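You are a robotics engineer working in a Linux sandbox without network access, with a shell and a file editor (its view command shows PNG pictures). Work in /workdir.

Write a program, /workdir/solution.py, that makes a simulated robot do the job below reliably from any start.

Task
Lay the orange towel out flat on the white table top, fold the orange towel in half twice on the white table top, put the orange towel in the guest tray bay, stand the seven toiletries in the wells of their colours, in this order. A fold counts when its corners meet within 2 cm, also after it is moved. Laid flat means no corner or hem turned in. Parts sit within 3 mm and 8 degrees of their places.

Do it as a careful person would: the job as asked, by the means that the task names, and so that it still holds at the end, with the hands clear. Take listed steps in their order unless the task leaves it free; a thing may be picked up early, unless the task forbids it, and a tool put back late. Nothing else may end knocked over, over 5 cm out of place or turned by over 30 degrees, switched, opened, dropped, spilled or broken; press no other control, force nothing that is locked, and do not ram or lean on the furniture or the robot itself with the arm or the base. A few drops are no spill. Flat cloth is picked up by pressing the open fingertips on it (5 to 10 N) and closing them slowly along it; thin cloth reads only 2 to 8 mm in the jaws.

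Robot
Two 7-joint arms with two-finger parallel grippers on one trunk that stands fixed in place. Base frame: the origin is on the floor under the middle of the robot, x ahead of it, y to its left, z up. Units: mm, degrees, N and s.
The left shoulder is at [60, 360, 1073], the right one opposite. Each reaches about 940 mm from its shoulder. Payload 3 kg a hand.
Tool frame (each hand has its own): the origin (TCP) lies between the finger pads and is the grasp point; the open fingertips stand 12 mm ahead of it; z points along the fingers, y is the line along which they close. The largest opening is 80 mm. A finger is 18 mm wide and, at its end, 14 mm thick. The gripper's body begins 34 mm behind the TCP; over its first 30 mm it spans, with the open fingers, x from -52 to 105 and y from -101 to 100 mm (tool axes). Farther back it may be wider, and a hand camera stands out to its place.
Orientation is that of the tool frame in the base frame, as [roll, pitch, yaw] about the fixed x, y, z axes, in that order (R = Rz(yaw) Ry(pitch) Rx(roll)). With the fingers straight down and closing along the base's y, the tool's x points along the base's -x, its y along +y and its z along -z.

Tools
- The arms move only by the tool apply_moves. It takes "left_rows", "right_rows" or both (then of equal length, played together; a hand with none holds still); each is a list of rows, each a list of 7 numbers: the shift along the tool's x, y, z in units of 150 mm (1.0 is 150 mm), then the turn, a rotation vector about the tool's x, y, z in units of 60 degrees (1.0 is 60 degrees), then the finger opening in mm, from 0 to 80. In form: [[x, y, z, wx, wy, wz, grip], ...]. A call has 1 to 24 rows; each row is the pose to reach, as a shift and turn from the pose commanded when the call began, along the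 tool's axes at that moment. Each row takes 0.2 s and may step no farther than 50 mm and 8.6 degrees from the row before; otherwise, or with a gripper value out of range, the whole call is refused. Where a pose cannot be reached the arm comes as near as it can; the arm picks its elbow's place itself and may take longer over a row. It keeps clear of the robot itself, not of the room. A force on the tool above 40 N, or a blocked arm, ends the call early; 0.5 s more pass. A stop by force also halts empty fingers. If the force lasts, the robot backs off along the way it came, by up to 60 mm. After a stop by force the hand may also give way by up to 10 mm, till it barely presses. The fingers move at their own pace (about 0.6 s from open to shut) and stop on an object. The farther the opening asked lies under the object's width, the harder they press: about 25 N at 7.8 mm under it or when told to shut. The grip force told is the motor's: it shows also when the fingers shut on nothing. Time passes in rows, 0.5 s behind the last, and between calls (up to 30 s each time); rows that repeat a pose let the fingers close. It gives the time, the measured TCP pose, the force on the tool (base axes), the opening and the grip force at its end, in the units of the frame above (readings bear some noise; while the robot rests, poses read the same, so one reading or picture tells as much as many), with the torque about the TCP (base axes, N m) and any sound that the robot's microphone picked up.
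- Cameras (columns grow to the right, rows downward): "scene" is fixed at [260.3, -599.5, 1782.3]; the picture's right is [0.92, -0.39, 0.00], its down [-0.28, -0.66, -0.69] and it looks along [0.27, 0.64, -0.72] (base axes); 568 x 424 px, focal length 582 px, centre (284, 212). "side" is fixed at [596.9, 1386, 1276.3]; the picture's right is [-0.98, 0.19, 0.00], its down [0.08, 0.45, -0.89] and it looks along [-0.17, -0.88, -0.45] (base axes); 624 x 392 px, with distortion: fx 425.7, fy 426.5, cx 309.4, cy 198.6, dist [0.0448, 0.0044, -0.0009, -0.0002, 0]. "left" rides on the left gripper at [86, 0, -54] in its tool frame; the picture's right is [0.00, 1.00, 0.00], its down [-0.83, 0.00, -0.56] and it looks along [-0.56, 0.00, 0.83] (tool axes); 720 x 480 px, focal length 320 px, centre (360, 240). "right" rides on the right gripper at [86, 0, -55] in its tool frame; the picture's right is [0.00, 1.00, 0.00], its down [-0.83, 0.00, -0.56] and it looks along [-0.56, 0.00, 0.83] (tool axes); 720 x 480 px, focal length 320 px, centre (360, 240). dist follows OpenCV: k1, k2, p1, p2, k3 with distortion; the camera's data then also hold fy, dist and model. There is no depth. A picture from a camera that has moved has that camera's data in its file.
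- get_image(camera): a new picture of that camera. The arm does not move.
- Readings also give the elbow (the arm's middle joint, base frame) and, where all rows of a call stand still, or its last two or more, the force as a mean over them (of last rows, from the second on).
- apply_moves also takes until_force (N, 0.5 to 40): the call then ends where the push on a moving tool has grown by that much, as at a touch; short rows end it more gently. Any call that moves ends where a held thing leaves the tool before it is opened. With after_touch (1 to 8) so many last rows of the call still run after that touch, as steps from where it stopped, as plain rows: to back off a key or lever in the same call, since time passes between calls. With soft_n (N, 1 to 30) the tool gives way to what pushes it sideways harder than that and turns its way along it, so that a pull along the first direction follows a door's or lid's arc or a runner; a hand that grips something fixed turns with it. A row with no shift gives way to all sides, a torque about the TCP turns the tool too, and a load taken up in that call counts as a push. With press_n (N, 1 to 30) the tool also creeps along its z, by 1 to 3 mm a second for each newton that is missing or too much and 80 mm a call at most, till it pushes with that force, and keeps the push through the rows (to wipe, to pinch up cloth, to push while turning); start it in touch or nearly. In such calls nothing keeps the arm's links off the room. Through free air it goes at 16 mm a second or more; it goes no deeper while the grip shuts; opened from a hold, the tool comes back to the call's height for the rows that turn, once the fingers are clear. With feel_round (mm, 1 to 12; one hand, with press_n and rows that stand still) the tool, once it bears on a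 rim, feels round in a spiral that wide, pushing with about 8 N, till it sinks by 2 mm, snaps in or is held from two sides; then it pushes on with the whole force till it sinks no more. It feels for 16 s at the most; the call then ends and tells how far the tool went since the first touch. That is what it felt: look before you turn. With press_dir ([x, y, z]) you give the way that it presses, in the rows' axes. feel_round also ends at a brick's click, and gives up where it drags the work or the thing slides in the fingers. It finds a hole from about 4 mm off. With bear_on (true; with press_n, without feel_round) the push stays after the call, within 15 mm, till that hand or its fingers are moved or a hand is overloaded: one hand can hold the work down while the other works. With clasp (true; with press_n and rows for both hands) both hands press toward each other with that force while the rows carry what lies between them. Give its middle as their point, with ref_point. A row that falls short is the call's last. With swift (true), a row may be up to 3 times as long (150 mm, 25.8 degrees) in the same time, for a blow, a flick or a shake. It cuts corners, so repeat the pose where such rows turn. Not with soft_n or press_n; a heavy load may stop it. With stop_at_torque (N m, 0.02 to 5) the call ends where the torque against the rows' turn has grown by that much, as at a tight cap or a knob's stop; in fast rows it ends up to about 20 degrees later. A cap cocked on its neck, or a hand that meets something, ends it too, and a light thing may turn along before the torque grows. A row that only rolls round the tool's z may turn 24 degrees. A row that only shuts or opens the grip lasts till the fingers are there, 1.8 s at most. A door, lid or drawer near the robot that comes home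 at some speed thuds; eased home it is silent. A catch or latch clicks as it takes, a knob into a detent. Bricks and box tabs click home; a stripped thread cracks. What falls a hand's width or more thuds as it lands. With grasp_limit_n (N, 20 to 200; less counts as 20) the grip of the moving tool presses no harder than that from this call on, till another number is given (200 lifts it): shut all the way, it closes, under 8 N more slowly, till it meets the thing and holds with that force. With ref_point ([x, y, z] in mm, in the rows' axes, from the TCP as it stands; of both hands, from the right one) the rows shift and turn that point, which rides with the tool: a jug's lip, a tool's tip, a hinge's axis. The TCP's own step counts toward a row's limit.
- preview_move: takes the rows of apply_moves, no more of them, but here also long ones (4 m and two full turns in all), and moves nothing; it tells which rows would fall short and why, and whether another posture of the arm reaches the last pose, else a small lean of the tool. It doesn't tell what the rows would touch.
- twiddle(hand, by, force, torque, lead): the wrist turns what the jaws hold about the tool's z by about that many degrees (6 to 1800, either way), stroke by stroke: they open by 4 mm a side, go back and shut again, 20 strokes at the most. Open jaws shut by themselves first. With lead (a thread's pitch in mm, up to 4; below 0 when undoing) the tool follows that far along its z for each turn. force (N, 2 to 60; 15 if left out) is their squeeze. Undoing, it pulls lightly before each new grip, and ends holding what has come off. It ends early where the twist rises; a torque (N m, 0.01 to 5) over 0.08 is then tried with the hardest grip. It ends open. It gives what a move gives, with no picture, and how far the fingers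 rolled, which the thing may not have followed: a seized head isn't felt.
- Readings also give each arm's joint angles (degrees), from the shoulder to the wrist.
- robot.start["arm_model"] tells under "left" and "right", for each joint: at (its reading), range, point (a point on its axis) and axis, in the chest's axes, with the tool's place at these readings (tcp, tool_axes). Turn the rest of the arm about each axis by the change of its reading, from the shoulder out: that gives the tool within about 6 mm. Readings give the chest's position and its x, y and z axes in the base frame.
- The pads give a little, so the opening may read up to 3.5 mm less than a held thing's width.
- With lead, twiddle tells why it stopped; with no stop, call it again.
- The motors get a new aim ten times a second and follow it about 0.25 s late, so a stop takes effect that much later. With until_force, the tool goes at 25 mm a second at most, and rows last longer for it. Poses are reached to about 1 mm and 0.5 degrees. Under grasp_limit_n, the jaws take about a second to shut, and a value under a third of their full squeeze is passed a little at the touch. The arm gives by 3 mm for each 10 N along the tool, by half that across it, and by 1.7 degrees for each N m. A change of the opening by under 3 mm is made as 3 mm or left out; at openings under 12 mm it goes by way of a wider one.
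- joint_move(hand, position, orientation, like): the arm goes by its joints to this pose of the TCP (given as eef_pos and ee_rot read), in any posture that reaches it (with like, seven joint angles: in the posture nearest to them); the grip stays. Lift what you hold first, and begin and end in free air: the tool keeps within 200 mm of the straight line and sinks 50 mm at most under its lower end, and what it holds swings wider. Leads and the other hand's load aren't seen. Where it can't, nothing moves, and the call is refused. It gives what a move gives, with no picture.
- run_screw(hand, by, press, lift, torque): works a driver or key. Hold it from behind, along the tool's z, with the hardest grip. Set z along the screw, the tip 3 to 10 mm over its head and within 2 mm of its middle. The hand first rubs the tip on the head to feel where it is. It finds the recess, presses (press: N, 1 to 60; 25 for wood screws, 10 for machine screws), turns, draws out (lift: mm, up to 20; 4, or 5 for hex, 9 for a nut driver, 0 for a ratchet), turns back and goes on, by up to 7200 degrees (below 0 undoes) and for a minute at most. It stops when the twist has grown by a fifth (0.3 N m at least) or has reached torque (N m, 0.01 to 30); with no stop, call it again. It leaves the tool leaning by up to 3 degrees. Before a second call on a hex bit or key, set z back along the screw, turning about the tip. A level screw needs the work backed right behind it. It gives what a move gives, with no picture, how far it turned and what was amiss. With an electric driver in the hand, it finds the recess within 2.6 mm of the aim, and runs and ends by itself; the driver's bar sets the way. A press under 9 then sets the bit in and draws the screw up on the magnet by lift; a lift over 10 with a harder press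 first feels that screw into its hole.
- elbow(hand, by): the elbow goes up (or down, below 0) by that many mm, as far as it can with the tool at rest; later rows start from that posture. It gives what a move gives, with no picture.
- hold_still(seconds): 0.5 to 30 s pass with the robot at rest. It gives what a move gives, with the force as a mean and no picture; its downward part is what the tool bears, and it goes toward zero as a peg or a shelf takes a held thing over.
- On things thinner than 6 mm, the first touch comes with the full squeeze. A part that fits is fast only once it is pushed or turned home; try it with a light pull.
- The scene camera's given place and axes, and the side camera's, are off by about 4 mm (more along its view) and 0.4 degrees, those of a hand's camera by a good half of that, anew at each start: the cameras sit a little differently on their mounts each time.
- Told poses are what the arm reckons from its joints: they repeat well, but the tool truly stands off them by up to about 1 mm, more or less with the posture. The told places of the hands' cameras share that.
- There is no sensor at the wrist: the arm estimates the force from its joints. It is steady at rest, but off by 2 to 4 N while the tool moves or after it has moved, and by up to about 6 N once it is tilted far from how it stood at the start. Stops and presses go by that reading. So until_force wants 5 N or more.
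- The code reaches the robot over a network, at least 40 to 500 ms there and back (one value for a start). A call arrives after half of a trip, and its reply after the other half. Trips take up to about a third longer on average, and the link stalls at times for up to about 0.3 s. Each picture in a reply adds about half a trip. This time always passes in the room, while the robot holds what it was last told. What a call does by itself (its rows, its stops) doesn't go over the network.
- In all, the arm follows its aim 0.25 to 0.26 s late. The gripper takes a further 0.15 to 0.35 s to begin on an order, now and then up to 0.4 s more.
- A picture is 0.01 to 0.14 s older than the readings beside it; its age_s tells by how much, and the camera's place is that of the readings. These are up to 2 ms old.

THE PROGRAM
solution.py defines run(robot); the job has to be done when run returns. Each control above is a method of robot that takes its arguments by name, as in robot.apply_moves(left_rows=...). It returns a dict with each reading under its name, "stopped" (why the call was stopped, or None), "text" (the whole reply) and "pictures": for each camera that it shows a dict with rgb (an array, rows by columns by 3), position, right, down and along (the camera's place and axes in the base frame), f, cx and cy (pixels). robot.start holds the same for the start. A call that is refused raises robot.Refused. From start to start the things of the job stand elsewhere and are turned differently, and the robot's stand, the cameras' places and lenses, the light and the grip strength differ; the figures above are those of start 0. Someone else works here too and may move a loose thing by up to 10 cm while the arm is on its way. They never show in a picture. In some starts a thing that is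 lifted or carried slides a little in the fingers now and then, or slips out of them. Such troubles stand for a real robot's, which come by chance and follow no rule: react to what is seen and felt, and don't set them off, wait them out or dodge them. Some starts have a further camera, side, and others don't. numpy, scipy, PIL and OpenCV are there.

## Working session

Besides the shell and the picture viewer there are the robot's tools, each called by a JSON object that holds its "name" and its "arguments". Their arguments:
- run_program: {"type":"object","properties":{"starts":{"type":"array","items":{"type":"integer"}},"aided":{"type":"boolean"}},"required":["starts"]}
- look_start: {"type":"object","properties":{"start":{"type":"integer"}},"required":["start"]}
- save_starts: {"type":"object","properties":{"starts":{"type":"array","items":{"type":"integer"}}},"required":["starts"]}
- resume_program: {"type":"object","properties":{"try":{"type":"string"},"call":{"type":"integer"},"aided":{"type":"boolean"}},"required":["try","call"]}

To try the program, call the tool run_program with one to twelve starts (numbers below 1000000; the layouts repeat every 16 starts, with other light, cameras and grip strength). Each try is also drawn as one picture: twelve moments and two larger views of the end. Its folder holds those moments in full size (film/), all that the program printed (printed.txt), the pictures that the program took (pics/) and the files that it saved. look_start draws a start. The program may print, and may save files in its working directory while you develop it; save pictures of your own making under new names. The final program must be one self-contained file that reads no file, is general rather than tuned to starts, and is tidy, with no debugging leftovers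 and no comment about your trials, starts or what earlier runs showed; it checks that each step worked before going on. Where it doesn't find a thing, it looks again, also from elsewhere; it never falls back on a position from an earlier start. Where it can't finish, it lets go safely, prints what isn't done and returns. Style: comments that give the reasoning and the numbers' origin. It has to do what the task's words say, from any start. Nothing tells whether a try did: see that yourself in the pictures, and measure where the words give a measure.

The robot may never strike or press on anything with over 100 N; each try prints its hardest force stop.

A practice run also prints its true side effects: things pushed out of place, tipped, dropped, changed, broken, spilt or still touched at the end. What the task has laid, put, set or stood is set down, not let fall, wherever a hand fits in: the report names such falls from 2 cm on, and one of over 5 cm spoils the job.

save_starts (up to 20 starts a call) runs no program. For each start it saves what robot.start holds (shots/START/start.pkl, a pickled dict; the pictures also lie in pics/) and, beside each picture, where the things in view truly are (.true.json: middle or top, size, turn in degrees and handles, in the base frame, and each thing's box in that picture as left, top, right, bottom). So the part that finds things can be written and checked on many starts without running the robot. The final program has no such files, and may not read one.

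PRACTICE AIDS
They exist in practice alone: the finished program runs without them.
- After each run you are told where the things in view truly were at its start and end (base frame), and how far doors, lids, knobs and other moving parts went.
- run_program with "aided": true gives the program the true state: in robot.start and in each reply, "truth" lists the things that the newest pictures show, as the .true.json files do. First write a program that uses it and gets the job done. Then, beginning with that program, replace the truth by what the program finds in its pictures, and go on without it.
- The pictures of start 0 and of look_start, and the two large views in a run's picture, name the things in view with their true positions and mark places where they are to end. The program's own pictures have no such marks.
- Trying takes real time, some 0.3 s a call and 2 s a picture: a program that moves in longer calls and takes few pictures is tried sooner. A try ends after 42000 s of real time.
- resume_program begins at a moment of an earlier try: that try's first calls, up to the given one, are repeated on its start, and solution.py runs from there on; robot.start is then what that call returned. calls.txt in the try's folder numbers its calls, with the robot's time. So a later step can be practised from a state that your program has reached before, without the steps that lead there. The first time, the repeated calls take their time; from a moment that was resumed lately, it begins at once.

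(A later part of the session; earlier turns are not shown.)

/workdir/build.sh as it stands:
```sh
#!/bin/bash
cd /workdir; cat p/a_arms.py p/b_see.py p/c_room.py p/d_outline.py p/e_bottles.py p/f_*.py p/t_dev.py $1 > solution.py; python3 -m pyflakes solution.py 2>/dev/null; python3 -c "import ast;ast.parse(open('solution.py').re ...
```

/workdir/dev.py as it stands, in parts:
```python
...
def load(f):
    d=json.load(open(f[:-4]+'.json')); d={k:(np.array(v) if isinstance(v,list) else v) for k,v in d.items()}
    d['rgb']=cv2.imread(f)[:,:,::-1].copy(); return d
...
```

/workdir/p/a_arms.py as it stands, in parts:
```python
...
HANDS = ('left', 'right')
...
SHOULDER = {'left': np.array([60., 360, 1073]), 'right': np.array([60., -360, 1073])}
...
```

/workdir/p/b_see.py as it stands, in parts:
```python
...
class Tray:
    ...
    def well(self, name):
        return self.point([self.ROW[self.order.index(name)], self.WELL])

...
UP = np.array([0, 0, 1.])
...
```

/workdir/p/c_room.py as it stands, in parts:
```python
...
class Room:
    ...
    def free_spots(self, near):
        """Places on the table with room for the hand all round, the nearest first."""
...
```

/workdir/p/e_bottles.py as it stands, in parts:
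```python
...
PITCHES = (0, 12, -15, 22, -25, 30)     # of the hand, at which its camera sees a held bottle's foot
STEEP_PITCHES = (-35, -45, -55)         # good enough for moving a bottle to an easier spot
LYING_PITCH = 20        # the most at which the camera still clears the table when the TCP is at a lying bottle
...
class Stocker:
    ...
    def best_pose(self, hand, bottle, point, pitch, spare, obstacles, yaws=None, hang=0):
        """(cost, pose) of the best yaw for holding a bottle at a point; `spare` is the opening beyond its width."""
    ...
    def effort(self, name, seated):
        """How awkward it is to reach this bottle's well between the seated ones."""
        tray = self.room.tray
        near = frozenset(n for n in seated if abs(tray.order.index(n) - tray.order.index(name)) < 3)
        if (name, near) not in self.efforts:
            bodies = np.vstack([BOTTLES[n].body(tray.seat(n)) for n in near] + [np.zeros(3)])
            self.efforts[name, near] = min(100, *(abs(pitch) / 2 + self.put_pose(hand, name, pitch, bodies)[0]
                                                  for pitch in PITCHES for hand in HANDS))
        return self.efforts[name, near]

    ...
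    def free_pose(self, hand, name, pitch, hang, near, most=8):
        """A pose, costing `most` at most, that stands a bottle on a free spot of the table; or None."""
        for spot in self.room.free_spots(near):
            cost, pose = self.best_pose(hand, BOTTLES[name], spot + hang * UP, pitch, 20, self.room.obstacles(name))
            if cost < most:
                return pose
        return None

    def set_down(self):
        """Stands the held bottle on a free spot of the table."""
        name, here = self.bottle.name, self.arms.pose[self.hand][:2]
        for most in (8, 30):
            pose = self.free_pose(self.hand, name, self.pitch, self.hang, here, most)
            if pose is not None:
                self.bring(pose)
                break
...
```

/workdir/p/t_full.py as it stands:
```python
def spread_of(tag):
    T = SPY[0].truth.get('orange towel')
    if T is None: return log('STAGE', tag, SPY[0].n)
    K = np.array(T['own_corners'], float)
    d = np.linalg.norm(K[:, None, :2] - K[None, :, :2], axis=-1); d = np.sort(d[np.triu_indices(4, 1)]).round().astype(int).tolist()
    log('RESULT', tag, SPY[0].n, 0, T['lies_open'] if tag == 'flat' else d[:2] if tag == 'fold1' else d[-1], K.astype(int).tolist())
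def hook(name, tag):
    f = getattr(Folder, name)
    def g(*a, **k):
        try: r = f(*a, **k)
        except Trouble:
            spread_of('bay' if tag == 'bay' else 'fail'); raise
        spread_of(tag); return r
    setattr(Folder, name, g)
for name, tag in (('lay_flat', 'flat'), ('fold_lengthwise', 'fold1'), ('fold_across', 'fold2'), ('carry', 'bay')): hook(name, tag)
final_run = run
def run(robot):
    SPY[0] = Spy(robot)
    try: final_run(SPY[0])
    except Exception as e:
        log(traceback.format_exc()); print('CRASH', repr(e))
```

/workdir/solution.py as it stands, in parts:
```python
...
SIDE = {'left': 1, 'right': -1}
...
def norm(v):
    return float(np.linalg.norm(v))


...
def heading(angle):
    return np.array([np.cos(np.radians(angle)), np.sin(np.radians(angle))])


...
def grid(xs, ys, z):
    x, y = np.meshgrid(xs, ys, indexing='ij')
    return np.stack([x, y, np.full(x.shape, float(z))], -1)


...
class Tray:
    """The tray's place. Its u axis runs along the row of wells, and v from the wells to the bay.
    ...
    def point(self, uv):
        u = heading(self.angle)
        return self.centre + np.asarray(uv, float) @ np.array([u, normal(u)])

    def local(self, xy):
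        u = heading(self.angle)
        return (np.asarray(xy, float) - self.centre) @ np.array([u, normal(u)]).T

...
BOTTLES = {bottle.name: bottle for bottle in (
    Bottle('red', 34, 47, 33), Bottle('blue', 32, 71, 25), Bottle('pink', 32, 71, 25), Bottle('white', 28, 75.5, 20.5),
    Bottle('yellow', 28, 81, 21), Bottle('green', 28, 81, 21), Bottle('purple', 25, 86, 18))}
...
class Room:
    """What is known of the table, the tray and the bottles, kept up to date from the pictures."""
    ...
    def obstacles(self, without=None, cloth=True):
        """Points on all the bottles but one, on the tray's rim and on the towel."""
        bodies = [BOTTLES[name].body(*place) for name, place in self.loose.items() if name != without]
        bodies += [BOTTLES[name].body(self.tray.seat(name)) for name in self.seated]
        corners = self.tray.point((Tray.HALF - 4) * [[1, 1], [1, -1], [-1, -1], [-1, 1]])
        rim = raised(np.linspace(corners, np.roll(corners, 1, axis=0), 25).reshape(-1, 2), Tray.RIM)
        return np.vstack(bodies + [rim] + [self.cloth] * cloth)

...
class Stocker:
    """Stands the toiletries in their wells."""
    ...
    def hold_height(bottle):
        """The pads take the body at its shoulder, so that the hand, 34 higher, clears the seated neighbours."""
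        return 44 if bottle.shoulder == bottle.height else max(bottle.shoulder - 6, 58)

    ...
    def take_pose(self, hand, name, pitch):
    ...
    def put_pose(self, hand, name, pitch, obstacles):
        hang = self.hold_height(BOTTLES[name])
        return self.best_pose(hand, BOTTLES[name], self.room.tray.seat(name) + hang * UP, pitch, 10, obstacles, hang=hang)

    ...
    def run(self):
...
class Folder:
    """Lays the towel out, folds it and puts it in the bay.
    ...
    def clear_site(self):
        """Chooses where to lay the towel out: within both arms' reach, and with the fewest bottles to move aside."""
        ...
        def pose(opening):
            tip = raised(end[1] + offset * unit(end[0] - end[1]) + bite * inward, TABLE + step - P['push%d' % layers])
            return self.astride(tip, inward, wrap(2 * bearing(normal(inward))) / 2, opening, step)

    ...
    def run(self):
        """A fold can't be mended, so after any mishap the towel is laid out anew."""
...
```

{"name": "run_program", "arguments": {"starts": [72,73,74,75,76,77,78,79], "aided": true}}

```text
start 72: the program ran to its end; ended at 551 s after 250 calls; force stops 0; side effects: none; picture: runs/045_start72/film.png
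truly, at the start (base frame, mm): orange towel middle [489.0, 142.0, 761.0], its own corners [[402.0, 111.0, 743.0], [507.0, 34.0, 743.0], [617.0, 247.0, 743.0], [377.0, 255.0, 744.0]], 28% lying open; white table top top [615.0, -60.0, 740.0], turned -90.0 degrees; guest tray bay top [490.0, -318.0, 746.0], turned -90.0 degrees; green shampoo miniature middle [695.0, -290.0, 782.0], turned 138.0 degrees; yellow conditioner miniature middle [801.0, -334.0, 782.0], turned -166.0 degrees; blue shower gel miniature middle [737.0, -470.0, 777.0], turned 0.0 degrees; pink body lotion miniature middle [712.0, -64.0, 777.0], turned 33.0 degrees; purple bath foam miniature middle [696.0, -402.0, 785.0], turned 43.0 degrees; white hand wash miniature middle [754.0, 17.0, 779.0], turned -45.0 degrees; red face cream pot middle [862.0, -495.0, 765.0], turned 133.0 degrees; bamboo guest tray middle [490.0, -350.0, 753.0], turned -90.0 degrees
truly, at the end (base frame, mm): orange towel middle [488.0, -319.0, 760.0], its own corners [[594.0, -263.0, 749.0], [611.0, -276.0, 749.0], [613.0, -266.0, 755.0], [617.0, -265.0, 764.0]], 25% lying open; white table top top [615.0, -60.0, 740.0], turned -90.0 degrees; guest tray bay top [490.0, -318.0, 746.0], turned -90.0 degrees; green shampoo miniature middle [626.0, -467.0, 788.0], turned 108.0 degrees; yellow conditioner miniature middle [579.0, -467.0, 788.0], turned 154.0 degrees; blue shower gel miniature middle [536.0, -467.0, 783.0], turned -80.0 degrees; pink body lotion miniature middle [490.0, -468.0, 783.0], turned 33.0 degrees; purple bath foam miniature middle [445.0, -468.0, 790.0], turned 84.0 degrees; white hand wash miniature middle [400.0, -468.0, 785.0], turned -85.0 degrees; red face cream pot middle [355.0, -467.0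, 771.0], turned -147.0 degrees; folded pyjama top middle [537.0, 693.0, 771.0], turned -89.0 degrees; folded pyjama top middle [540.0, 698.0, 750.0], turned -91.0 degrees; bamboo guest tray middle [490.0, -350.0, 753.0], turned -90.0 degrees

start 73: the program ran to its end; ended at 939 s after 422 calls; force stops 0; side effects: none; picture: runs/045_start73/film.png
truly, at the start (base frame, mm): orange towel middle [511.0, 182.0, 760.0], its own corners [[444.0, 150.0, 743.0], [528.0, 68.0, 743.0], [594.0, 318.0, 744.0], [397.0, 205.0, 769.0]], 28% lying open; white table top top [615.0, -10.0, 740.0], turned -90.0 degrees; guest tray bay top [490.0, -268.0, 746.0], turned -90.0 degrees; green shampoo miniature middle [718.0, -147.0, 782.0], turned 12.0 degrees; yellow conditioner miniature middle [623.0, -101.0, 782.0], turned 28.0 degrees; blue shower gel miniature middle [706.0, -87.0, 777.0], turned 73.0 degrees; pink body lotion miniature middle [783.0, -281.0, 777.0], turned -7.0 degrees; purple bath foam miniature middle [753.0, -488.0, 785.0], turned 145.0 degrees; white hand wash miniature middle [695.0, -252.0, 779.0], turned -70.0 degrees; red face cream pot middle [791.0, -223.0, 765.0], turned 129.0 degrees; hand towel middle [882.0, -56.0, 965.0], its own corners [[887.0, -196.0, 828.0], [894.0, 85.0, 835.0], [874.0, 77.0, 853.0], [874.0, -194.0, 859.0]], 8% lying open
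truly, at the end (base frame, mm): orange towel middle [494.0, -268.0, 759.0], its own corners [[607.0, -204.0, 755.0], [607.0, -205.0, 749.0], [613.0, -211.0, 775.0], [619.0, -212.0, 758.0]], 26% lying open; white table top top [615.0, -10.0, 740.0], turned -90.0 degrees; guest tray bay top [490.0, -268.0, 746.0], turned -90.0 degrees; green shampoo miniature middle [625.0, -417.0, 788.0], turned 82.0 degrees; yellow conditioner miniature middle [581.0, -417.0, 788.0], turned 27.0 degrees; blue shower gel miniature middle [534.0, -418.0, 783.0], turned 113.0 degrees; pink body lotion miniature middle [491.0, -418.0, 783.0], turned -88.0 degrees; purple bath foam miniature middle [445.0, -418.0, 790.0], turned -175.0 degrees; white hand wash miniature middle [401.0, -417.0, 785.0], turned -90.0 degrees; red face cream pot middle [766.0, -219.0, 765.0], turned 131.0 degrees; folded pyjama top middle [537.0, 743.0, 771.0], turned -89.0 degrees; folded pyjama top middle [540.0, 748.0, 750.0], turned -91.0 degrees
Not done: not every toiletry stands in its well.

start 74: the program ran to its end; ended at 609 s after 251 calls; force stops 0; side effects: none; picture: runs/045_start74/film.png
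truly, at the start (base frame, mm): orange towel middle [689.0, 70.0, 762.0], its own corners [[625.0, 47.0, 743.0], [682.0, -41.0, 744.0], [805.0, 195.0, 744.0], [581.0, 97.0, 763.0]], 27% lying open; white table top top [715.0, -60.0, 740.0], turned -90.0 degrees; guest tray bay top [590.0, -318.0, 746.0], turned -90.0 degrees; green shampoo miniature middle [793.0, -366.0, 782.0], turned -135.0 degrees; yellow conditioner miniature middle [883.0, -309.0, 782.0], turned 124.0 degrees; blue shower gel miniature middle [889.0, -125.0, 777.0], turned 74.0 degrees; pink body lotion miniature middle [838.0, -206.0, 777.0], turned -99.0 degrees; purple bath foam miniature middle [856.0, -440.0, 785.0], turned -33.0 degrees; white hand wash miniature middle [716.0, -174.0, 779.0], turned -153.0 degrees; red face cream pot middle [788.0, -58.0, 765.0], turned 176.0 degrees; bamboo guest tray middle [590.0, -350.0, 753.0], turned -90.0 degrees; hand towel middle [982.0, -106.0, 965.0], its own corners [[987.0, -246.0, 828.0], [994.0, 34.0, 835.0], [974.0, 26.0, 853.0], [974.0, -244.0, 859.0]], 8% lying open
truly, at the end (base frame, mm): orange towel middle [594.0, -317.0, 759.0], its own corners [[706.0, -251.0, 753.0], [697.0, -250.0, 749.0], [714.0, -261.0, 772.0], [717.0, -258.0, 755.0]], 26% lying open; white table top top [715.0, -60.0, 740.0], turned -90.0 degrees; guest tray bay top [590.0, -318.0, 746.0], turned -90.0 degrees; green shampoo miniature middle [725.0, -468.0, 788.0], turned -135.0 degrees; yellow conditioner miniature middle [680.0, -468.0, 788.0], turned 153.0 degrees; blue shower gel miniature middle [635.0, -468.0, 783.0], turned 84.0 degrees; pink body lotion miniature middle [591.0, -468.0, 783.0], turned -89.0 degrees; purple bath foam miniature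 middle [545.0, -468.0, 790.0], turned 16.0 degrees; white hand wash miniature middle [499.0, -468.0, 785.0], turned -153.0 degrees; red face cream pot middle [455.0, -468.0, 771.0], turned 175.0 degrees; folded pyjama top middle [637.0, 693.0, 771.0], turned -89.0 degrees; folded pyjama top middle [640.0, 697.0, 750.0], turned -91.0 degrees

start 75: the program ran to its end; ended at 646 s after 273 calls; force stops 0; side effects: none; picture: runs/045_start75/film.png
truly, at the start (base frame, mm): orange towel middle [479.0, 157.0, 759.0], its own corners [[443.0, 102.0, 743.0], [538.0, 50.0, 747.0], [512.0, 310.0, 744.0], [312.0, 180.0, 744.0]], 33% lying open; white table top top [615.0, -60.0, 740.0], turned -90.0 degrees; guest tray bay top [490.0, -318.0, 746.0], turned -90.0 degrees; green shampoo miniature middle [600.0, -561.0, 782.0], turned 118.0 degrees; yellow conditioner miniature middle [744.0, -355.0, 782.0], turned 34.0 degrees; blue shower gel miniature middle [877.0, -425.0, 777.0], turned 71.0 degrees; pink body lotion miniature middle [846.0, -256.0, 777.0], turned -168.0 degrees; purple bath foam miniature middle [680.0, -150.0, 785.0], turned -50.0 degrees; white hand wash miniature middle [732.0, 17.0, 779.0], turned -22.0 degrees; red face cream pot middle [699.0, -80.0, 765.0], turned 75.0 degrees; bamboo guest tray middle [490.0, -350.0, 753.0], turned -90.0 degrees; hand towel middle [882.0, -106.0, 965.0], its own corners [[887.0, -246.0, 828.0], [894.0, 35.0, 835.0], [874.0, 27.0, 853.0], [874.0, -244.0, 859.0]], 8% lying open
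truly, at the end (base frame, mm): orange towel middle [489.0, -322.0, 759.0], its own corners [[606.0, -265.0, 749.0], [613.0, -274.0, 754.0], [614.0, -264.0, 759.0], [613.0, -263.0, 770.0]], 26% lying open; white table top top [615.0, -60.0, 740.0], turned -90.0 degrees; guest tray bay top [490.0, -318.0, 746.0], turned -90.0 degrees; green shampoo miniature middle [625.0, -467.0, 788.0], turned 108.0 degrees; yellow conditioner miniature middle [581.0, -468.0, 788.0], turned 34.0 degrees; blue shower gel miniature middle [535.0, -468.0, 783.0], turned 70.0 degrees; pink body lotion miniature middle [490.0, -468.0, 783.0], turned -178.0 degrees; purple bath foam miniature middle [445.0, -467.0, 790.0], turned -89.0 degrees; white hand wash miniature middle [400.0, -468.0, 785.0], turned -62.0 degrees; red face cream pot middle [355.0, -467.0, 771.0], turned 99.0 degrees; folded pyjama top middle [537.0, 693.0, 771.0], turned -89.0 degrees; folded pyjama top middle [540.0, 698.0, 750.0], turned -91.0 degrees; bamboo guest tray middle [490.0, -350.0, 753.0], turned -90.0 degrees

start 76: the program ran to its end; ended at 1077 s after 469 calls; force stops 0; side effects: none; picture: runs/045_start76/film.png
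truly, at the start (base frame, mm): orange towel middle [539.0, 75.0, 762.0], its own corners [[493.0, 35.0, 743.0], [581.0, -29.0, 745.0], [590.0, 216.0, 744.0], [442.0, 21.0, 763.0]], 25% lying open; white table top top [665.0, -60.0, 740.0], turned -90.0 degrees; guest tray bay top [540.0, -318.0, 746.0], turned -90.0 degrees; green shampoo miniature middle [674.0, -573.0, 782.0], turned 14.0 degrees; yellow conditioner miniature middle [757.0, -154.0, 782.0], turned 55.0 degrees; blue shower gel miniature middle [686.0, -147.0, 777.0], turned -107.0 degrees; pink body lotion miniature middle [743.0, -497.0, 777.0], turned 142.0 degrees; purple bath foam miniature middle [905.0, -315.0, 785.0], turned 106.0 degrees; white hand wash miniature middle [944.0, -400.0, 779.0], turned -50.0 degrees; red face cream pot middle [791.0, -253.0, 765.0], turned -125.0 degrees
truly, at the end (base frame, mm): orange towel middle [540.0, -317.0, 760.0], its own corners [[663.0, -263.0, 759.0], [664.0, -263.0, 772.0], [653.0, -256.0, 749.0], [662.0, -259.0, 753.0]], 25% lying open; white table top top [665.0, -60.0, 740.0], turned -90.0 degrees; guest tray bay top [540.0, -318.0, 746.0], turned -90.0 degrees; green shampoo miniature middle [675.0, -468.0, 788.0], turned 64.0 degrees; yellow conditioner miniature middle [631.0, -467.0, 788.0], turned 56.0 degrees; blue shower gel miniature middle [585.0, -467.0, 783.0], turned -63.0 degrees; pink body lotion miniature middle [540.0, -467.0, 783.0], turned 142.0 degrees; purple bath foam miniature middle [815.0, -329.0, 785.0], turned 76.0 degrees; white hand wash miniature middle [944.0, -400.0, 779.0], turned -50.0 degrees; red face cream pot middle [405.0, -468.0, 771.0], turned -146.0 degrees; folded pyjama top middle [587.0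, 693.0, 771.0], turned -89.0 degrees; folded pyjama top middle [590.0, 698.0, 750.0], turned -91.0 degrees
Starting over, since a layer slipped from the fingers.
Not done: not every toiletry stands in its well.

start 77: the program ran to its end; ended at 837 s after 338 calls; force stops 0; side effects: none; picture: runs/045_start77/film.png
truly, at the start (base frame, mm): orange towel middle [437.0, 68.0, 761.0], its own corners [[392.0, 23.0, 743.0], [488.0, -34.0, 743.0], [491.0, 212.0, 743.0], [302.0, 36.0, 743.0]], 26% lying open; white table top top [565.0, -60.0, 740.0], turned -90.0 degrees; guest tray bay top [440.0, -318.0, 746.0], turned -90.0 degrees; green shampoo miniature middle [531.0, -156.0, 782.0], turned -26.0 degrees; yellow conditioner miniature middle [736.0, -282.0, 782.0], turned 133.0 degrees; blue shower gel miniature middle [674.0, -188.0, 777.0], turned -104.0 degrees; pink body lotion miniature middle [644.0, -401.0, 777.0], turned -47.0 degrees; purple bath foam miniature middle [639.0, -243.0, 785.0], turned -13.0 degrees; white hand wash miniature middle [827.0, -464.0, 779.0], turned 36.0 degrees; red face cream pot middle [671.0, -117.0, 765.0], turned 155.0 degrees; bamboo guest tray middle [440.0, -350.0, 753.0], turned -90.0 degrees; hand towel middle [832.0, -106.0, 965.0], its own corners [[837.0, -246.0, 828.0], [844.0, 34.0, 835.0], [824.0, 26.0, 853.0], [824.0, -244.0, 859.0]], 8% lying open
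truly, at the end (base frame, mm): orange towel middle [443.0, -319.0, 759.0], its own corners [[562.0, -262.0, 749.0], [564.0, -264.0, 754.0], [566.0, -264.0, 760.0], [563.0, -263.0, 771.0]], 26% lying open; white table top top [565.0, -60.0, 740.0], turned -90.0 degrees; guest tray bay top [440.0, -318.0, 746.0], turned -90.0 degrees; green shampoo miniature middle [575.0, -468.0, 788.0], turned 13.0 degrees; yellow conditioner miniature middle [530.0, -467.0, 788.0], turned 133.0 degrees; blue shower gel miniature middle [485.0, -468.0, 783.0], turned -64.0 degrees; pink body lotion miniature middle [440.0, -468.0, 783.0], turned -47.0 degrees; purple bath foam miniature middle [395.0, -468.0, 790.0], turned 16.0 degrees; white hand wash miniature middle [349.0, -468.0, 785.0], turned -174.0 degrees; red face cream pot middle [304.0, -468.0, 771.0], turned 145.0 degrees; folded pyjama top middle [487.0, 693.0, 771.0], turned -89.0 degrees; folded pyjama top middle [490.0, 697.0, 750.0], turned -91.0 degrees; bamboo guest tray middle [440.0, -350.0, 753.0], turned -90.0 degrees
Starting over, since a layer slipped from the fingers.

start 78: the program ran to its end; ended at 955 s after 432 calls; force stops 1, the hardest at 40 N; side effects: none; picture: runs/045_start78/film.png
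truly, at the start (base frame, mm): orange towel middle [461.0, 125.0, 762.0], its own corners [[398.0, 102.0, 743.0], [449.0, 6.0, 746.0], [574.0, 245.0, 744.0], [373.0, 146.0, 753.0]], 26% lying open; white table top top [565.0, -10.0, 740.0], turned -90.0 degrees; guest tray bay top [440.0, -268.0, 746.0], turned -90.0 degrees; green shampoo miniature middle [760.0, -65.0, 782.0], turned 88.0 degrees; yellow conditioner miniature middle [741.0, -126.0, 782.0], turned 91.0 degrees; blue shower gel miniature middle [643.0, -217.0, 777.0], turned 144.0 degrees; pink body lotion miniature middle [821.0, -288.0, 777.0], turned 35.0 degrees; purple bath foam miniature middle [754.0, -478.0, 785.0], turned 65.0 degrees; white hand wash miniature middle [697.0, -398.0, 779.0], turned -58.0 degrees; red face cream pot middle [679.0, -484.0, 765.0], turned 37.0 degrees; hand towel middle [832.0, -56.0, 965.0], its own corners [[837.0, -196.0, 828.0], [844.0, 85.0, 835.0], [824.0, 77.0, 853.0], [824.0, -194.0, 859.0]], 8% lying open; bamboo guest tray middle [440.0, -300.0, 753.0], turned -90.0 degrees
truly, at the end (base frame, mm): orange towel middle [442.0, -267.0, 761.0], its own corners [[554.0, -210.0, 764.0], [543.0, -222.0, 748.0], [562.0, -213.0, 783.0], [567.0, -210.0, 768.0]], 25% lying open; white table top top [565.0, -10.0, 740.0], turned -90.0 degrees; guest tray bay top [440.0, -268.0, 746.0], turned -90.0 degrees; green shampoo miniature middle [575.0, -418.0, 788.0], turned 66.0 degrees; yellow conditioner miniature middle [531.0, -418.0, 788.0], turned 31.0 degrees; blue shower gel miniature middle [486.0, -418.0, 783.0], turned 143.0 degrees; pink body lotion miniature middle [441.0, -418.0, 783.0], turned 65.0 degrees; purple bath foam miniature middle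 [395.0, -417.0, 790.0], turned -156.0 degrees; white hand wash miniature middle [351.0, -418.0, 785.0], turned -128.0 degrees; red face cream pot middle [688.0, -486.0, 765.0], turned 41.0 degrees; folded pyjama top middle [487.0, 743.0, 771.0], turned -89.0 degrees; folded pyjama top middle [490.0, 748.0, 750.0], turned -91.0 degrees
Not done: not every toiletry stands in its well.

start 79: the program ran to its end; ended at 1122 s after 494 calls; force stops 0; side effects: none; picture: runs/045_start79/film.png
truly, at the start (base frame, mm): orange towel middle [579.0, 184.0, 762.0], its own corners [[517.0, 164.0, 743.0], [573.0, 72.0, 743.0], [686.0, 300.0, 744.0], [466.0, 198.0, 757.0]], 27% lying open; white table top top [615.0, 90.0, 740.0], turned -90.0 degrees; guest tray bay top [490.0, -168.0, 746.0], turned -90.0 degrees; green shampoo miniature middle [721.0, 182.0, 782.0], turned -132.0 degrees; yellow conditioner miniature middle [785.0, -152.0, 782.0], turned -107.0 degrees; blue shower gel miniature middle [856.0, -142.0, 777.0], turned -179.0 degrees; pink body lotion miniature middle [710.0, -226.0, 777.0], turned 49.0 degrees; purple bath foam miniature middle [829.0, -368.0, 785.0], turned -43.0 degrees; white hand wash miniature middle [773.0, 50.0, 779.0], turned 143.0 degrees; red face cream pot middle [699.0, 54.0, 765.0], turned 82.0 degrees; bamboo guest tray middle [490.0, -200.0, 753.0], turned -90.0 degrees; hand towel middle [882.0, 44.0, 965.0], its own corners [[887.0, -96.0, 828.0], [894.0, 184.0, 835.0], [874.0, 176.0, 853.0], [874.0, -94.0, 859.0]], 8% lying open
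truly, at the end (base frame, mm): orange towel middle [493.0, -168.0, 759.0], its own corners [[611.0, -109.0, 754.0], [608.0, -109.0, 749.0], [615.0, -116.0, 778.0], [619.0, -117.0, 755.0]], 25% lying open; white table top top [615.0, 90.0, 740.0], turned -90.0 degrees; guest tray bay top [490.0, -168.0, 746.0], turned -90.0 degrees; green shampoo miniature middle [764.0, 210.0, 782.0], turned -136.0 degrees; yellow conditioner miniature middle [580.0, -318.0, 788.0], turned -107.0 degrees; blue shower gel miniature middle [534.0, -318.0, 783.0], turned -169.0 degrees; pink body lotion miniature middle [491.0, -318.0, 783.0], turned 49.0 degrees; purple bath foam miniature middle [444.0, -318.0, 790.0], turned -45.0 degrees; white hand wash miniature middle [400.0, -318.0, 785.0], turned 103.0 degrees; red face cream pot middle [355.0, -317.0, 771.0], turned -128.0 degrees; folded pyjama top middle [537.0, 843.0, 771.0], turned -89.0 degrees; folded pyjama top middle [540.0, 847.0, 750.0], turned -91.0 degrees
Not done: not every toiletry stands in its well.
```

```bash
cd /workdir; python3 st.py 045
```

```text
045/72 flat@87 f1@108 R(-10 -2) L(-1 -15) | fold2@124 (-9 +3)(+3 +0)(+4 +0) =13 | bay@140 (-13 +17)(-3 +19)(-2 +23) =23 gap 13.9 11.9
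045/73 flat@76 f1@94 R(-1 +5) L(+0 -11) | fold2@110 (+3 -5)(-3 +0)(-4 -9) =10 | bay@129 (+1 +0)(-7 +12)(-6 +6) =14 gap 12.8 11.2
045/74 flat@79 f1@97 R(-3 +1) L(+2 -13) | fold2@113 (-1 -1)(-1 +2)(-5 -5) =8 | bay@128 (-1 +9)(-8 +20)(-11 +17) =22 gap 14.3 12.3
045/75 flat@75 f1@93 R(-9 +1) L(+3 -14) | fold2@109 (-9 +0)(+4 -3)(+4 -7) =15 | bay@124 (-9 +6)(+1 +8)(+2 +7) =11 gap 18.9 0.0
      / the fingers missed the red bottle
045/76 flat@76 f1@94 R(-9 +7) L(-3 -17) | fold2@110 (-3 -7)(-5 -8)(-6 -7) =9 | bay@123 (-7 -5)(-9 -6)(-5 -5) =11 gap 11.2 4.0
045/76 flat@275 f1@293 R(-3 +2) L(+3 -15) | fold2@312 (+0 -2)(-1 -6)(-2 -8) =8 | bay@327 (-3 +9)(-7 +10)(-7 +11) =13 gap 12.8 0.0
      / a layer slipped from the fingers / the towel slipped from the fingers / a bottle slipped in the fingers / no bottle can be moved aside / no bottle can be moved aside / no bottle can be moved aside / no bottle can be moved aside / no bottle can be moved aside / no bottle can be moved aside / no bottle can be moved aside / no bottle can be moved aside / no bottle can be moved aside / no bottle can be moved aside / no bottle can be moved aside / no bottle can be moved aside / no bottle can be moved aside / no bottle can be moved aside / no bottle can be moved aside / no bottle can be moved aside / no bottle can be moved aside / no bottle can be moved aside / no bottle can be moved aside / no bottle can be moved aside / no bottle can be moved aside / no bottle can be moved aside / no bottle can be moved aside
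045/77 flat@72 f1@90 R(-4 +6) L(-2 -11) | fold2@106 (+0 -6)(-1 +1)(+4 -8) =10 | bay@120 (+10 +41)(+5 +55)(+20 +44) =55 gap 10.1 4.9
045/77 flat@176 f1@194 R(-4 +9) L(+0 -13) | fold2@213 (-2 -8)(-3 -6)(-1 -10) =10 | bay@228 (-2 +2)(-2 +4)(-1 +1) =4 gap 12.5 10.7
      / a layer slipped from the fingers
045/78 flat@77 f1@95 R(-5 +4) L(+5 -14) | fold2@111 (-2 -4)(-1 +0)(-4 -6) =7 | bay@127 (+12 +11)(+12 +24)(+9 +19) =27 gap 12.7 0.0
      / a bottle slipped in the fingers / a bottle slipped in the fingers / a bottle slipped in the fingers
045/79 flat@105 f1@124 R(-3 +1) L(+1 -9) | fold2@140 (+0 -1)(-1 +4)(+0 -4) =8 | bay@158 (+0 +3)(-8 +11)(-7 +7) =14 gap 12.6 11.5
      / the fingers missed the towel
```

```bash
cd /workdir && for s in 73 76 78 79; do echo "== $s"; awk '/RESULT bay/{f=1} f' runs/045_start$s/log.txt | grep -E "^choice|TROUBLE|TRUTH [a-z]|lying|^\[[0-9]+\] get" | sed -E 's/^\[([0-9]+)\] get.*/pic\1/' | awk '/^pic/{p=$0; next} {print p, $0}' | cut -c1-110 | awk '{k=$2" "$3" "$4; if(k!=last || $2=="choice") print; last=k}' | tail -22; done
```

```text
== 73
pic291 choice None []
pic306 choice None []
pic308      TRUTH red face cream pot [766.0, -219.0, 787.0] 0
pic308 choice None []
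pic323 choice None []
pic325      TRUTH red face cream pot [766.0, -219.0, 786.0] 0
pic325 choice None []
pic340 choice None []
pic342      TRUTH red face cream pot [766.0, -219.0, 787.0] 0
pic342 choice None []
pic357 choice None []
pic359      TRUTH red face cream pot [765.0, -219.0, 788.0] 0
pic359 choice None []
pic374 choice None []
pic376      TRUTH red face cream pot [766.0, -219.0, 787.0] 0
pic376 choice None []
pic391 choice None []
pic393      TRUTH red face cream pot [766.0, -220.0, 788.0] 0
pic393 choice None []
pic408 choice None []
pic410      TRUTH red face cream pot [766.0, -219.0, 788.0] 0
pic410 choice None []
== 76
pic446 choice None []
pic446 TROUBLE no bottle can be moved aside
pic448 choice None []
pic448 TROUBLE no bottle can be moved aside
pic450 choice None []
pic450 TROUBLE no bottle can be moved aside
pic452 choice None []
pic452 TROUBLE no bottle can be moved aside
pic454 choice None []
pic454 TROUBLE no bottle can be moved aside
pic456 choice None []
pic456 TROUBLE no bottle can be moved aside
pic458 choice None []
pic458 TROUBLE no bottle can be moved aside
pic460 choice None []
pic460 TROUBLE no bottle can be moved aside
pic462 choice None []
pic462 TROUBLE no bottle can be moved aside
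pic464 choice None []
pic464 TROUBLE no bottle can be moved aside
pic466 choice None []
pic466 TROUBLE no bottle can be moved aside
== 78
pic303      TRUTH red face cream pot [690.0, -494.0, 765.0] 1
pic303 choice None []
pic318 choice None []
pic320      TRUTH red face cream pot [688.0, -485.0, 800.0] 0
pic320 choice None []
pic335 choice None []
pic337      TRUTH red face cream pot [688.0, -487.0, 799.0] 0
pic337 choice None []
pic352 choice None []
pic354      TRUTH red face cream pot [688.0, -486.0, 799.0] 0
pic354 choice None []
pic369 choice None []
pic371      TRUTH red face cream pot [688.0, -486.0, 799.0] 0
pic371 choice None []
pic386 choice None []
pic388      TRUTH red face cream pot [688.0, -487.0, 799.0] 0
pic388 choice None []
pic403 choice None []
pic405      TRUTH red face cream pot [688.0, -487.0, 799.0] 0
pic405 choice None []
pic420 choice None []
pic422      TRUTH red face cream pot [688.0, -486.0, 799.0] 0
== 79
pic339 choice None []
pic356 choice None []
pic358      TRUTH green shampoo miniature [764.0, 212.0, 805.0] 0
pic358 choice None []
pic375 choice None []
pic377      TRUTH green shampoo miniature [764.0, 212.0, 805.0] 0
pic377 choice None []
pic394 choice None []
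pic396      TRUTH green shampoo miniature [764.0, 212.0, 804.0] 0
pic396 choice None []
pic413 choice None []
pic418      TRUTH green shampoo miniature [764.0, 210.0, 782.0] 1
pic418 choice None []
pic435 choice None []
pic437      TRUTH green shampoo miniature [763.0, 212.0, 805.0] 0
pic437 choice None []
pic454 choice None []
pic459      TRUTH green shampoo miniature [764.0, 212.0, 803.0] 0
pic459 choice None []
pic476 choice None []
pic481      TRUTH green shampoo miniature [764.0, 210.0, 782.0] 0
pic481 choice None []
```

```bash
cd /workdir && ls shots | tr '\n' ' '; ls shots/12 shots/12/pics; python3 -c "
import json;d=json.load(open('shots/12/pics/000_scene.true.json'));print(json.dumps(d)[:900])"; awk '/RESULT bay/{f=1} f' runs/045_start73/log.txt | grep -E "^choice" | head -9; awk '/RESULT bay/{f=1} f' runs/045_start78/log.txt | grep -E "^choice|TROUBLE" | head -14
```

```text
0 1 10 11 12 13 14 15 2 3 4 5 6 7 8 9 shots/12:
pics
start.pkl

shots/12/pics:
000_left.json
000_left.png
000_left.true.json
000_right.json
000_right.png
000_right.true.json
000_scene.json
000_scene.png
000_scene.true.json
000_side.json
000_side.png
000_side.true.json
{"time_s": 0.0, "things": [{"name": "orange towel", "centre": [539.0, 75.0, 762.0], "corners": [[423.0, 133.0, 743.0], [542.0, -35.0, 756.0], [627.0, 25.0, 760.0], [590.0, 216.0, 744.0]], "top_z": 813.0, "own_corners": [[493.0, 35.0, 743.0], [581.0, -29.0, 745.0], [590.0, 216.0, 744.0], [442.0, 21.0, 763.0]], "lies_open": 0.25, "box": [135, 158, 223, 228]}, {"name": "white table top", "top": [665.0, -60.0, 740.0], "size": [1180.0, 640.0], "yaw": -90.0}, {"name": "guest tray bay", "top": [540.0, -318.0, 746.0], "size": [210.0, 314.0], "yaw": -90.0}, {"name": "green shampoo miniature", "centre": [674.0, -573.0, 782.0], "size":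 [28.0, 28.0, 84.0], "yaw": 14.0, "tilt": 0, "foot_top_z": [740.0, 824.0], "box": [377, 348, 396, 375]}, {"name": "yellow conditioner miniature", "centre": [757.0, -154.0, 782.0], "size": [28.0, 28.0, 84.0], "yaw": 55.0, "tilt": 0, "foot_top_z": [740.0, 824.0], "box":
choice ('white', 'right', 0) []
choice ('yellow', 'right', 0) []
choice ('pink', 'right', 0) []
choice ('purple', 'right', 0) []
choice ('green', 'right', 0) []
choice ('blue', 'right', 0) []
choice None []
choice None []
choice None []
choice ('blue', 'right', 0) []
choice ('white', 'right', -15) []
choice ('yellow', 'right', 12) []
choice ('green', 'right', 12) []
TROUBLE a bottle slipped in the fingers
choice ('green', 'right', 0) []
choice ('pink', 'right', 22) []
choice ('purple', 'right', 12) []
choice None []
choice None []
choice None []
choice None []
choice None []
choice None []
```

```bash
cd /workdir && cat > plan_sim.py <<'EOF'
# offline: runs the Stocker's planning on true places, with the moves stubbed out
import sys, json, glob, time, importlib.util, numpy as np, collections
spec=importlib.util.spec_from_file_location('sol','solution.py'); S=importlib.util.module_from_spec(spec); spec.loader.exec_module(S)
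S.log=lambda *a:None
def things(n):
    T={}
    for f in glob.glob(f'shots/{n}/pics/*.true.json'):
        for t in json.load(open(f))['things']: T[t['name']]=t
    return T
class A: pass
def make(n, jitter=None):
    T=things(n); tx,ty,_=T['white table top']['top']
    arms=A(); arms.free_x=tx+328-230; arms.pose={h:np.array([340,680*S.SIDE[h],1020,0,0,0,80.]) for h in S.HANDS}
    r=S.Room(arms); r.near,r.far,r.left,r.right=tx-328,tx+328,ty+598,ty-598
    r.tray=S.Tray([tx-125,ty-290],0.,['red','white','purple','pink','blue','yellow','green'])
    ys=np.arange(r.right-100,r.left+100,10.); r.bare_wall=ys[(ys<ty-186-35)|(ys>ty+95+35)]
    for k,t in T.items():
        c=k.split()[0]
        if c in S.BOTTLES and 'table' not in k: r.loose[c]=np.array([*t['centre'][:2],740.]),S.UP
    assert len(r.loose)==7,(n,r.loose.keys())
    if jitter is not None:
        name=jitter.choice(list(r.loose))
        for _ in range(200):
            p=r.loose[name][0]+[*(jitter.uniform(40,100)*S.heading(jitter.uniform(0,360))),0]
            if p[0]<r.far-35 and p[1]>r.right+35 and np.any(np.abs(r.tray.local(p[:2]))>S.Tray.HALF+25) and all(S.norm(p-q[0])>45 for m,q in r.loose.items() if m!=name):
                r.loose[name]=p,S.UP; break
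    return r
def stub(st, out):
    room=st.room
    def take(name,hand,pitch):
        assert st.take_pose(hand,name,pitch)[1] is not None
        foot,_=room.loose.pop(name); st.hand,st.bottle,st.pitch,st.hang=hand,S.BOTTLES[name],pitch,st.hold_height(S.BOTTLES[name])
        room.arms.pose[hand][:2]=foot[:2]; out.append(f'{name[:3]}{hand[0].upper()}{pitch or ""}')
    def insert():
        assert st.put_pose(st.hand,st.bottle.name,st.pitch,room.obstacles())[1] is not None
        room.seated.add(st.bottle.name); st.bottle=None
    def let_go(*a): st.bottle=None; out[-1]='('+out[-1]+')'
    st.take,st.insert,st.let_go=take,insert,let_go
    st.bring=st.lower=lambda *a,**k:0
    room.check_wells=lambda:None
    known=dict(room.loose)
    def scan(): raise SystemError('rescan')
    room.scan=scan
def sim(n,jitter=None):
    r=make(n,jitter); st=S.Stocker(r); out=[]; stub(st,out); t=time.time()
    f=S.Folder(r,st)
    try:
        f.clear_site(); site=r.site; out.append('|')
        bay=r.tray.point(S.Tray.BAY); r.cloth=S.grid(bay[0]+np.arange(-125,126,20),bay[1]+np.arange(-80,81,20),760).reshape(-1,3)
        r.site=None; r.bay_top=S.Tray.FLOOR+18
        st.run(); res='ok'
    except (S.Trouble,SystemError) as e: res='FAIL '+str(e)+str({k:v[0][:2].round().tolist() for k,v in r.loose.items()})
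    return f'{n} {site} {" ".join(out)} {res} {time.time()-t:.0f}s'
if __name__=='__main__':
    reps=int(sys.argv[1])
    for n in map(int,sys.argv[2:] or range(16)):
        if not reps: print(sim(n),flush=True)
        for k in range(reps): print(sim(n,np.random.default_rng(100*n+k)),flush=True)
EOF
timeout 560 python3 plan_sim.py 0
```

```text
0 [272. 230.] (yelL) | yelR redR pinR whiR purL12 greL bluL12 ok 10s
1 [402. -20.] | bluR redR pinR12 greR12 yelR12 whiR12 purR ok 5s
2 [302. 110.] | pinR bluR greR whiR-15 redL12 purR22 yelR22 ok 8s
3 [372.  10.] (pinR) | pinR purR greR redR bluR yelR12 whiR12 ok 4s
4 [332.  70.] (purL) | bluR pinR greR yelR redR12 whiR22 (purL) FAIL rescan{} 5s
5 [312. 100.] | pinR bluR greR12 whiR-15 purR12 yelR22 (redR12) FAIL rescan{} 9s
6 [402.  10.] (pinR) | yelR redR bluR pinR whiR purR greR30 ok 4s
7 [372. 110.] | greR bluR redR12 whiR12 yelR12 pinR22 purR ok 6s
8 [352.  20.] (greR) (whiR) | greR pinR yelR bluR redR22 whiR purR ok 5s
9 [342.  50.] (whiR) | whiR yelR pinR purR greR bluR (redR) FAIL rescan{} 6s
10 [432.  10.] (greR) | whiR greR yelR12 pinR12 purR12 redR12 (bluR-25) bluR22 ok 5s
11 [362. -10.] (whiR) (redR) | yelR greR redR12 whiR bluR22 pinR30 purR ok 6s
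12 [402.   0.] | pinR redR yelR bluR greR (purR22) (whiR-55) whiR purR ok 5s
13 [362.   0.] (purR) (redR) | pinR yelR bluR greR redR22 whiR22 purR ok 5s
14 [342.  50.] (bluR) | bluR whiR-15 yelR12 greR12 pinR22 purR12 (redR) FAIL rescan{} 9s
15 [342. 130.] (greL) | pinR yelR purR12 redR12 whiL12 bluR22 (greL) FAIL rescan{} 8s
```

```bash
cd /workdir && cat > dbg.py <<'EOF'
from plan_sim import *
for n in (9,14,5,13):
    r=make(n); st=S.Stocker(r); r.loose={}; r.seated=set(S.BOTTLES)-{'red'}
    for top,cl in ((746,0),(764,0),(764,1)):
        r.bay_top=top; bay=r.tray.point(S.Tray.BAY)
        r.cloth=S.grid(bay[0]+np.arange(-125,126,20),bay[1]+np.arange(-80,81,20),760).reshape(-1,3) if cl else np.zeros((0,3))
        st.efforts={}
        print(n,top,cl,'effort',round(st.effort('red',r.seated),1),[(h[0],p,round(c,1),round(q[3])) for p in S.PITCHES for h in S.HANDS for c,q in [st.put_pose(h,'red',p,r.obstacles())] if q is not None])
EOF
python3 dbg.py
```

```text
9 746 0 effort 11.7 [('l', -15, np.float64(12.9), -230), ('l', 22, np.float64(0.7), -20), ('l', -25, np.float64(4.7), -220), ('l', 30, np.float64(0.7), -20)]
9 764 0 effort 11.7 [('l', -15, np.float64(12.9), -230), ('l', 22, np.float64(0.7), -20), ('l', -25, np.float64(4.7), -220), ('l', 30, np.float64(0.7), -20)]
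9 764 1 effort 11.7 [('l', -15, np.float64(12.9), -230), ('l', 22, np.float64(0.7), -20), ('l', -25, np.float64(4.7), -220), ('l', 30, np.float64(0.7), -20)]
14 746 0 effort 8.6 [('l', 12, np.float64(2.6), -30), ('l', -15, np.float64(4.7), -220), ('l', 22, np.float64(0.3), -10), ('l', -25, np.float64(4.7), -220), ('l', 30, np.float64(0.3), -10)]
14 764 0 effort 8.6 [('l', 12, np.float64(2.6), -30), ('l', -15, np.float64(4.7), -220), ('l', 22, np.float64(0.3), -10), ('l', -25, np.float64(4.7), -220), ('l', 30, np.float64(0.3), -10)]
14 764 1 effort 8.6 [('l', 12, np.float64(2.6), -30), ('l', -15, np.float64(4.7), -220), ('l', 22, np.float64(0.3), -10), ('l', -25, np.float64(4.7), -220), ('l', 30, np.float64(0.3), -10)]
5 746 0 effort 6.0 [('l', 12, np.float64(0.0), 0), ('l', -15, np.float64(4.7), -140), ('l', 22, np.float64(0.0), 0), ('l', -25, np.float64(4.7), -220), ('l', 30, np.float64(0.0), 0)]
5 764 0 effort 6.0 [('l', 12, np.float64(0.0), 0), ('l', -15, np.float64(4.7), -140), ('l', 22, np.float64(0.0), 0), ('l', -25, np.float64(4.7), -220), ('l', 30, np.float64(0.0), 0)]
5 764 1 effort 6.0 [('l', 12, np.float64(0.0), 0), ('l', -15, np.float64(4.7), -140), ('l', 22, np.float64(0.0), 0), ('l', -25, np.float64(4.7), -220), ('l', 30, np.float64(0.0), 0)]
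13 746 0 effort 26.3 [('l', 30, np.float64(11.3), -50)]
13 764 0 effort 26.3 [('l', 30, np.float64(11.3), -50)]
13 764 1 effort 26.3 [('l', 30, np.float64(11.3), -50)]
```

```bash
cd /workdir && python3 - <<'EOF'
def sub(f, a, b, n=1):
    s=open(f).read(); assert s.count(a)>=1, (f,a); open(f,'w').write(s.replace(a,b,n))
f='p/e_bottles.py'
sub(f,'''            self.efforts[name, near] = min(100, *(abs(pitch) / 2 + self.put_pose(hand, name, pitch, bodies)[0]
                                                  for pitch in PITCHES for hand in HANDS))''',
'''            self.efforts[name, near] = min(100, *(
                abs(pitch) / 2 + abs(tray.well(name)[1] - SHOULDER[hand][1]) / 60 + self.put_pose(hand, name, pitch, bodies)[0]
                for pitch in PITCHES for hand in HANDS))''')
sub(f,'''        """A pose, costing `most` at most, that stands a bottle on a free spot of the table; or None."""
        for spot in self.room.free_spots(near):
            cost, pose = self.best_pose(hand, BOTTLES[name], spot + hang * UP, pitch, 20, self.room.obstacles(name))
            if cost < most:
                return pose
        return None
''','''        """A pose, costing `most` at most, that stands a bottle on a free spot of the table; or None.

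        Once the towel is out of the way, the spot must also suit a hand that can reach the bottle's well.
        """
        room, bottle, obstacles = self.room, BOTTLES[name], self.room.obstacles(name)
        holds = [(other, lean) for lean in PITCHES for other in HANDS
                 if room.site is None and self.put_pose(other, name, lean, obstacles)[0] < 25]
        for spot in room.free_spots(near):
            cost, pose = self.best_pose(hand, bottle, spot + hang * UP, pitch, 20, obstacles)
            onward = (self.best_pose(other, bottle, pose[:3], lean, 20, obstacles)[0] < 8 for other, lean in holds)
            if cost < most and (not holds or any(onward)):
                return pose
        return None
''')
EOF
./build.sh p/t_full.py; cat > dbg.py <<'EOF'
from plan_sim import *
r=make(12); st=S.Stocker(r); w=r.loose['white']; r.loose={'white':w}
for far in (995,993,990,987,984):
  for bare in (1,0):
    r.far=far; r.arms.free_x=far-230
    if not bare: keep=r.bare_wall; r.bare_wall=np.array([])
    print(far,bare,[(p,round(float(c),1),round(q[3])) for p in S.PITCHES+S.STEEP_PITCHES for c,q in [st.take_pose('right','white',p)] if q is not None])
    if not bare: r.bare_wall=keep
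EOF
python3 dbg.py; grep -E "^\[[0-9]+\] get" runs/045_start76/log.txt | head -8; ls runs/045_start76/pics | head -20 | tr '\n' ' '; cat dev.py | head -30
```

```text
995 1 [(-55, 20.1, 180)]
995 0 []
993 1 [(-55, 24.1, 180)]
993 0 []
990 1 []
990 0 []
987 1 []
987 0 []
984 1 []
984 0 []
[3] get_i 1s t=None {'camera': 'left'} 
[4] get_i 1s t=None {'camera': 'right'} 
[6] get_i 1s t=None {'camera': 'right'} 
[8] get_i 1s t=None {'camera': 'right'} 
[11] get_i 1s t=None {'camera': 'right'} 
[14] get_i 1s t=None {'camera': 'left'} 
[16] get_i 1s t=None {'camera': 'left'} 
[25] get_i 1s t=None {'camera': 'right'} 
000_left.json 000_left.png 000_right.json 000_right.png 000_scene.json 000_scene.png 000_side.json 000_side.png 003_left.json 003_left.png 004_right.json 004_right.png 007_right.json 007_right.png 009_right.json 009_right.png 013_right.json 013_right.png 018_left.json 018_left.png import json,cv2,numpy as np,pickle,glob,os
def load(f):
    d=json.load(open(f[:-4]+'.json')); d={k:(np.array(v) if isinstance(v,list) else v) for k,v in d.items()}
    d['rgb']=cv2.imread(f)[:,:,::-1].copy(); return d
def things(s):
    T={}
    for f in glob.glob(f'shots/{s}/pics/*.true.json'):
        for t in json.load(open(f))['things']: T[t['name']]=t
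    return T
def proj(p,X):
    d=np.asarray(X,float)-p['position']; z=d@p['along']
    return np.stack([p['cx']+p['f']*(d@p['right'])/z,p['cy']+p['f']*(d@p['down'])/z],-1)
def ortho(p,x0,x1,y0,y1,z=743,s=1.):
    X,Y=np.meshgrid(np.arange(x0,x1,s),np.arange(y0,y1,s),indexing='ij')
    uv=proj(p,np.stack([X,Y,np.full(X.shape,z)],-1)).astype(np.float32)-.5
    return cv2.remap(p['rgb'],uv[...,0],uv[...,1],cv2.INTER_CUBIC)
def pic_of(run,call):
    import re
    calls=[int(m.group(1)) for m in re.finditer(r'^\[(\d+)\] get_i',open(run+'/log.txt').read(),re.M)]
    pics=[f for f in sorted(glob.glob(run+'/pics/*.png'),key=lambda f:int(os.path.basename(f).split('_')[0])) if not os.path.basename(f).startswith('000')]
    return pics[len(pics)-len(calls)+calls.index(call)]
def draw(o,pts=(),label=''):
    im=np.ascontiguousarray(np.clip(o.rgb*200,0,255).astype(np.uint8)[...,::-1])
    f=lambda p: tuple((np.array(p[:2])-o.origin)[::-1].round().astype(int).tolist())
    for k in o.corners:
        cv2.circle(im,f(k.point),6,(0,255,0),1); cv2.putText(im,'%.0f/%.1f'%(k.angle,k.bend),f(k.point),0,.5,(255,0,0))
    for q in pts: cv2.circle(im,f(q),2,(255,0,255),-1)
    return im
```

```bash
cd /workdir && sed -i 's/^STEEP_PITCHES = (-35, -45, -55)  /STEEP_PITCHES = (35, -35, 40, -45, -55, -62)/' p/e_bottles.py && ./build.sh p/t_full.py && python3 dbg.py && timeout 560 python3 plan_sim.py 0
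```

```text
995 1 [(40, 5.0, 0), (-55, 20.1, 180), (-62, 5.3, 160)]
995 0 []
993 1 [(40, 5.0, 0), (-55, 24.1, 180), (-62, 5.7, 170)]
993 0 []
990 1 [(40, 5.0, 0), (-62, 7.4, 170)]
990 0 []
987 1 [(40, 5.0, 0), (-62, 13.4, 170)]
987 0 []
984 1 [(40, 5.0, 0), (-62, 19.4, 170)]
984 0 []
0 [272. 230.] (yelL) | yelR redR pinR whiR purL12 greL bluL12 ok 9s
1 [402. -20.] | bluR redR pinR12 greR12 yelR12 whiR12 purR ok 5s
2 [302. 110.] | pinR bluR greR whiR-15 redL12 purR22 yelR22 ok 7s
3 [372.  10.] (pinR) | pinR purR greR redR bluR yelR12 whiR12 ok 4s
4 [332.  70.] (purL) | bluR pinR greR yelR redR12 whiR22 (purL) purR-25 ok 6s
5 [312. 100.] | pinR bluR greR12 whiR-15 purR12 yelR22 (redR12) redL30 ok 8s
6 [402.  10.] (pinR) | yelR redR bluR pinR whiR purR greR30 ok 4s
7 [372. 110.] | greR bluR redR12 whiR12 yelR12 pinR22 purR ok 6s
8 [352.  20.] (greR) (whiR) | greR pinR yelR bluR redR22 whiR purR ok 5s
9 [342.  50.] (whiR) | yelR pinR greR bluR redR12 whiR purR ok 5s
10 [432.  10.] (greR) | whiR greR yelR12 pinR12 purR12 redR12 (bluR-25) bluR22 ok 6s
11 [362. -10.] (whiR) (redR) | yelR greR redR12 whiR bluR22 pinR30 purR ok 6s
12 [402.   0.] | pinR redR yelR bluR greR (purR22) (whiR40) whiR purR ok 5s
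13 [362.   0.] (purR) (redR) | pinR yelR bluR greR redR22 whiR22 purR ok 5s
14 [342.  50.] (bluR) | bluR yelR12 greR12 pinR22 redR30 whiR-15 purR12 ok 8s
15 [342. 130.] (greL) | pinR yelR redR12 whiL purR12 bluR22 (greL) greR30 ok 8s
```

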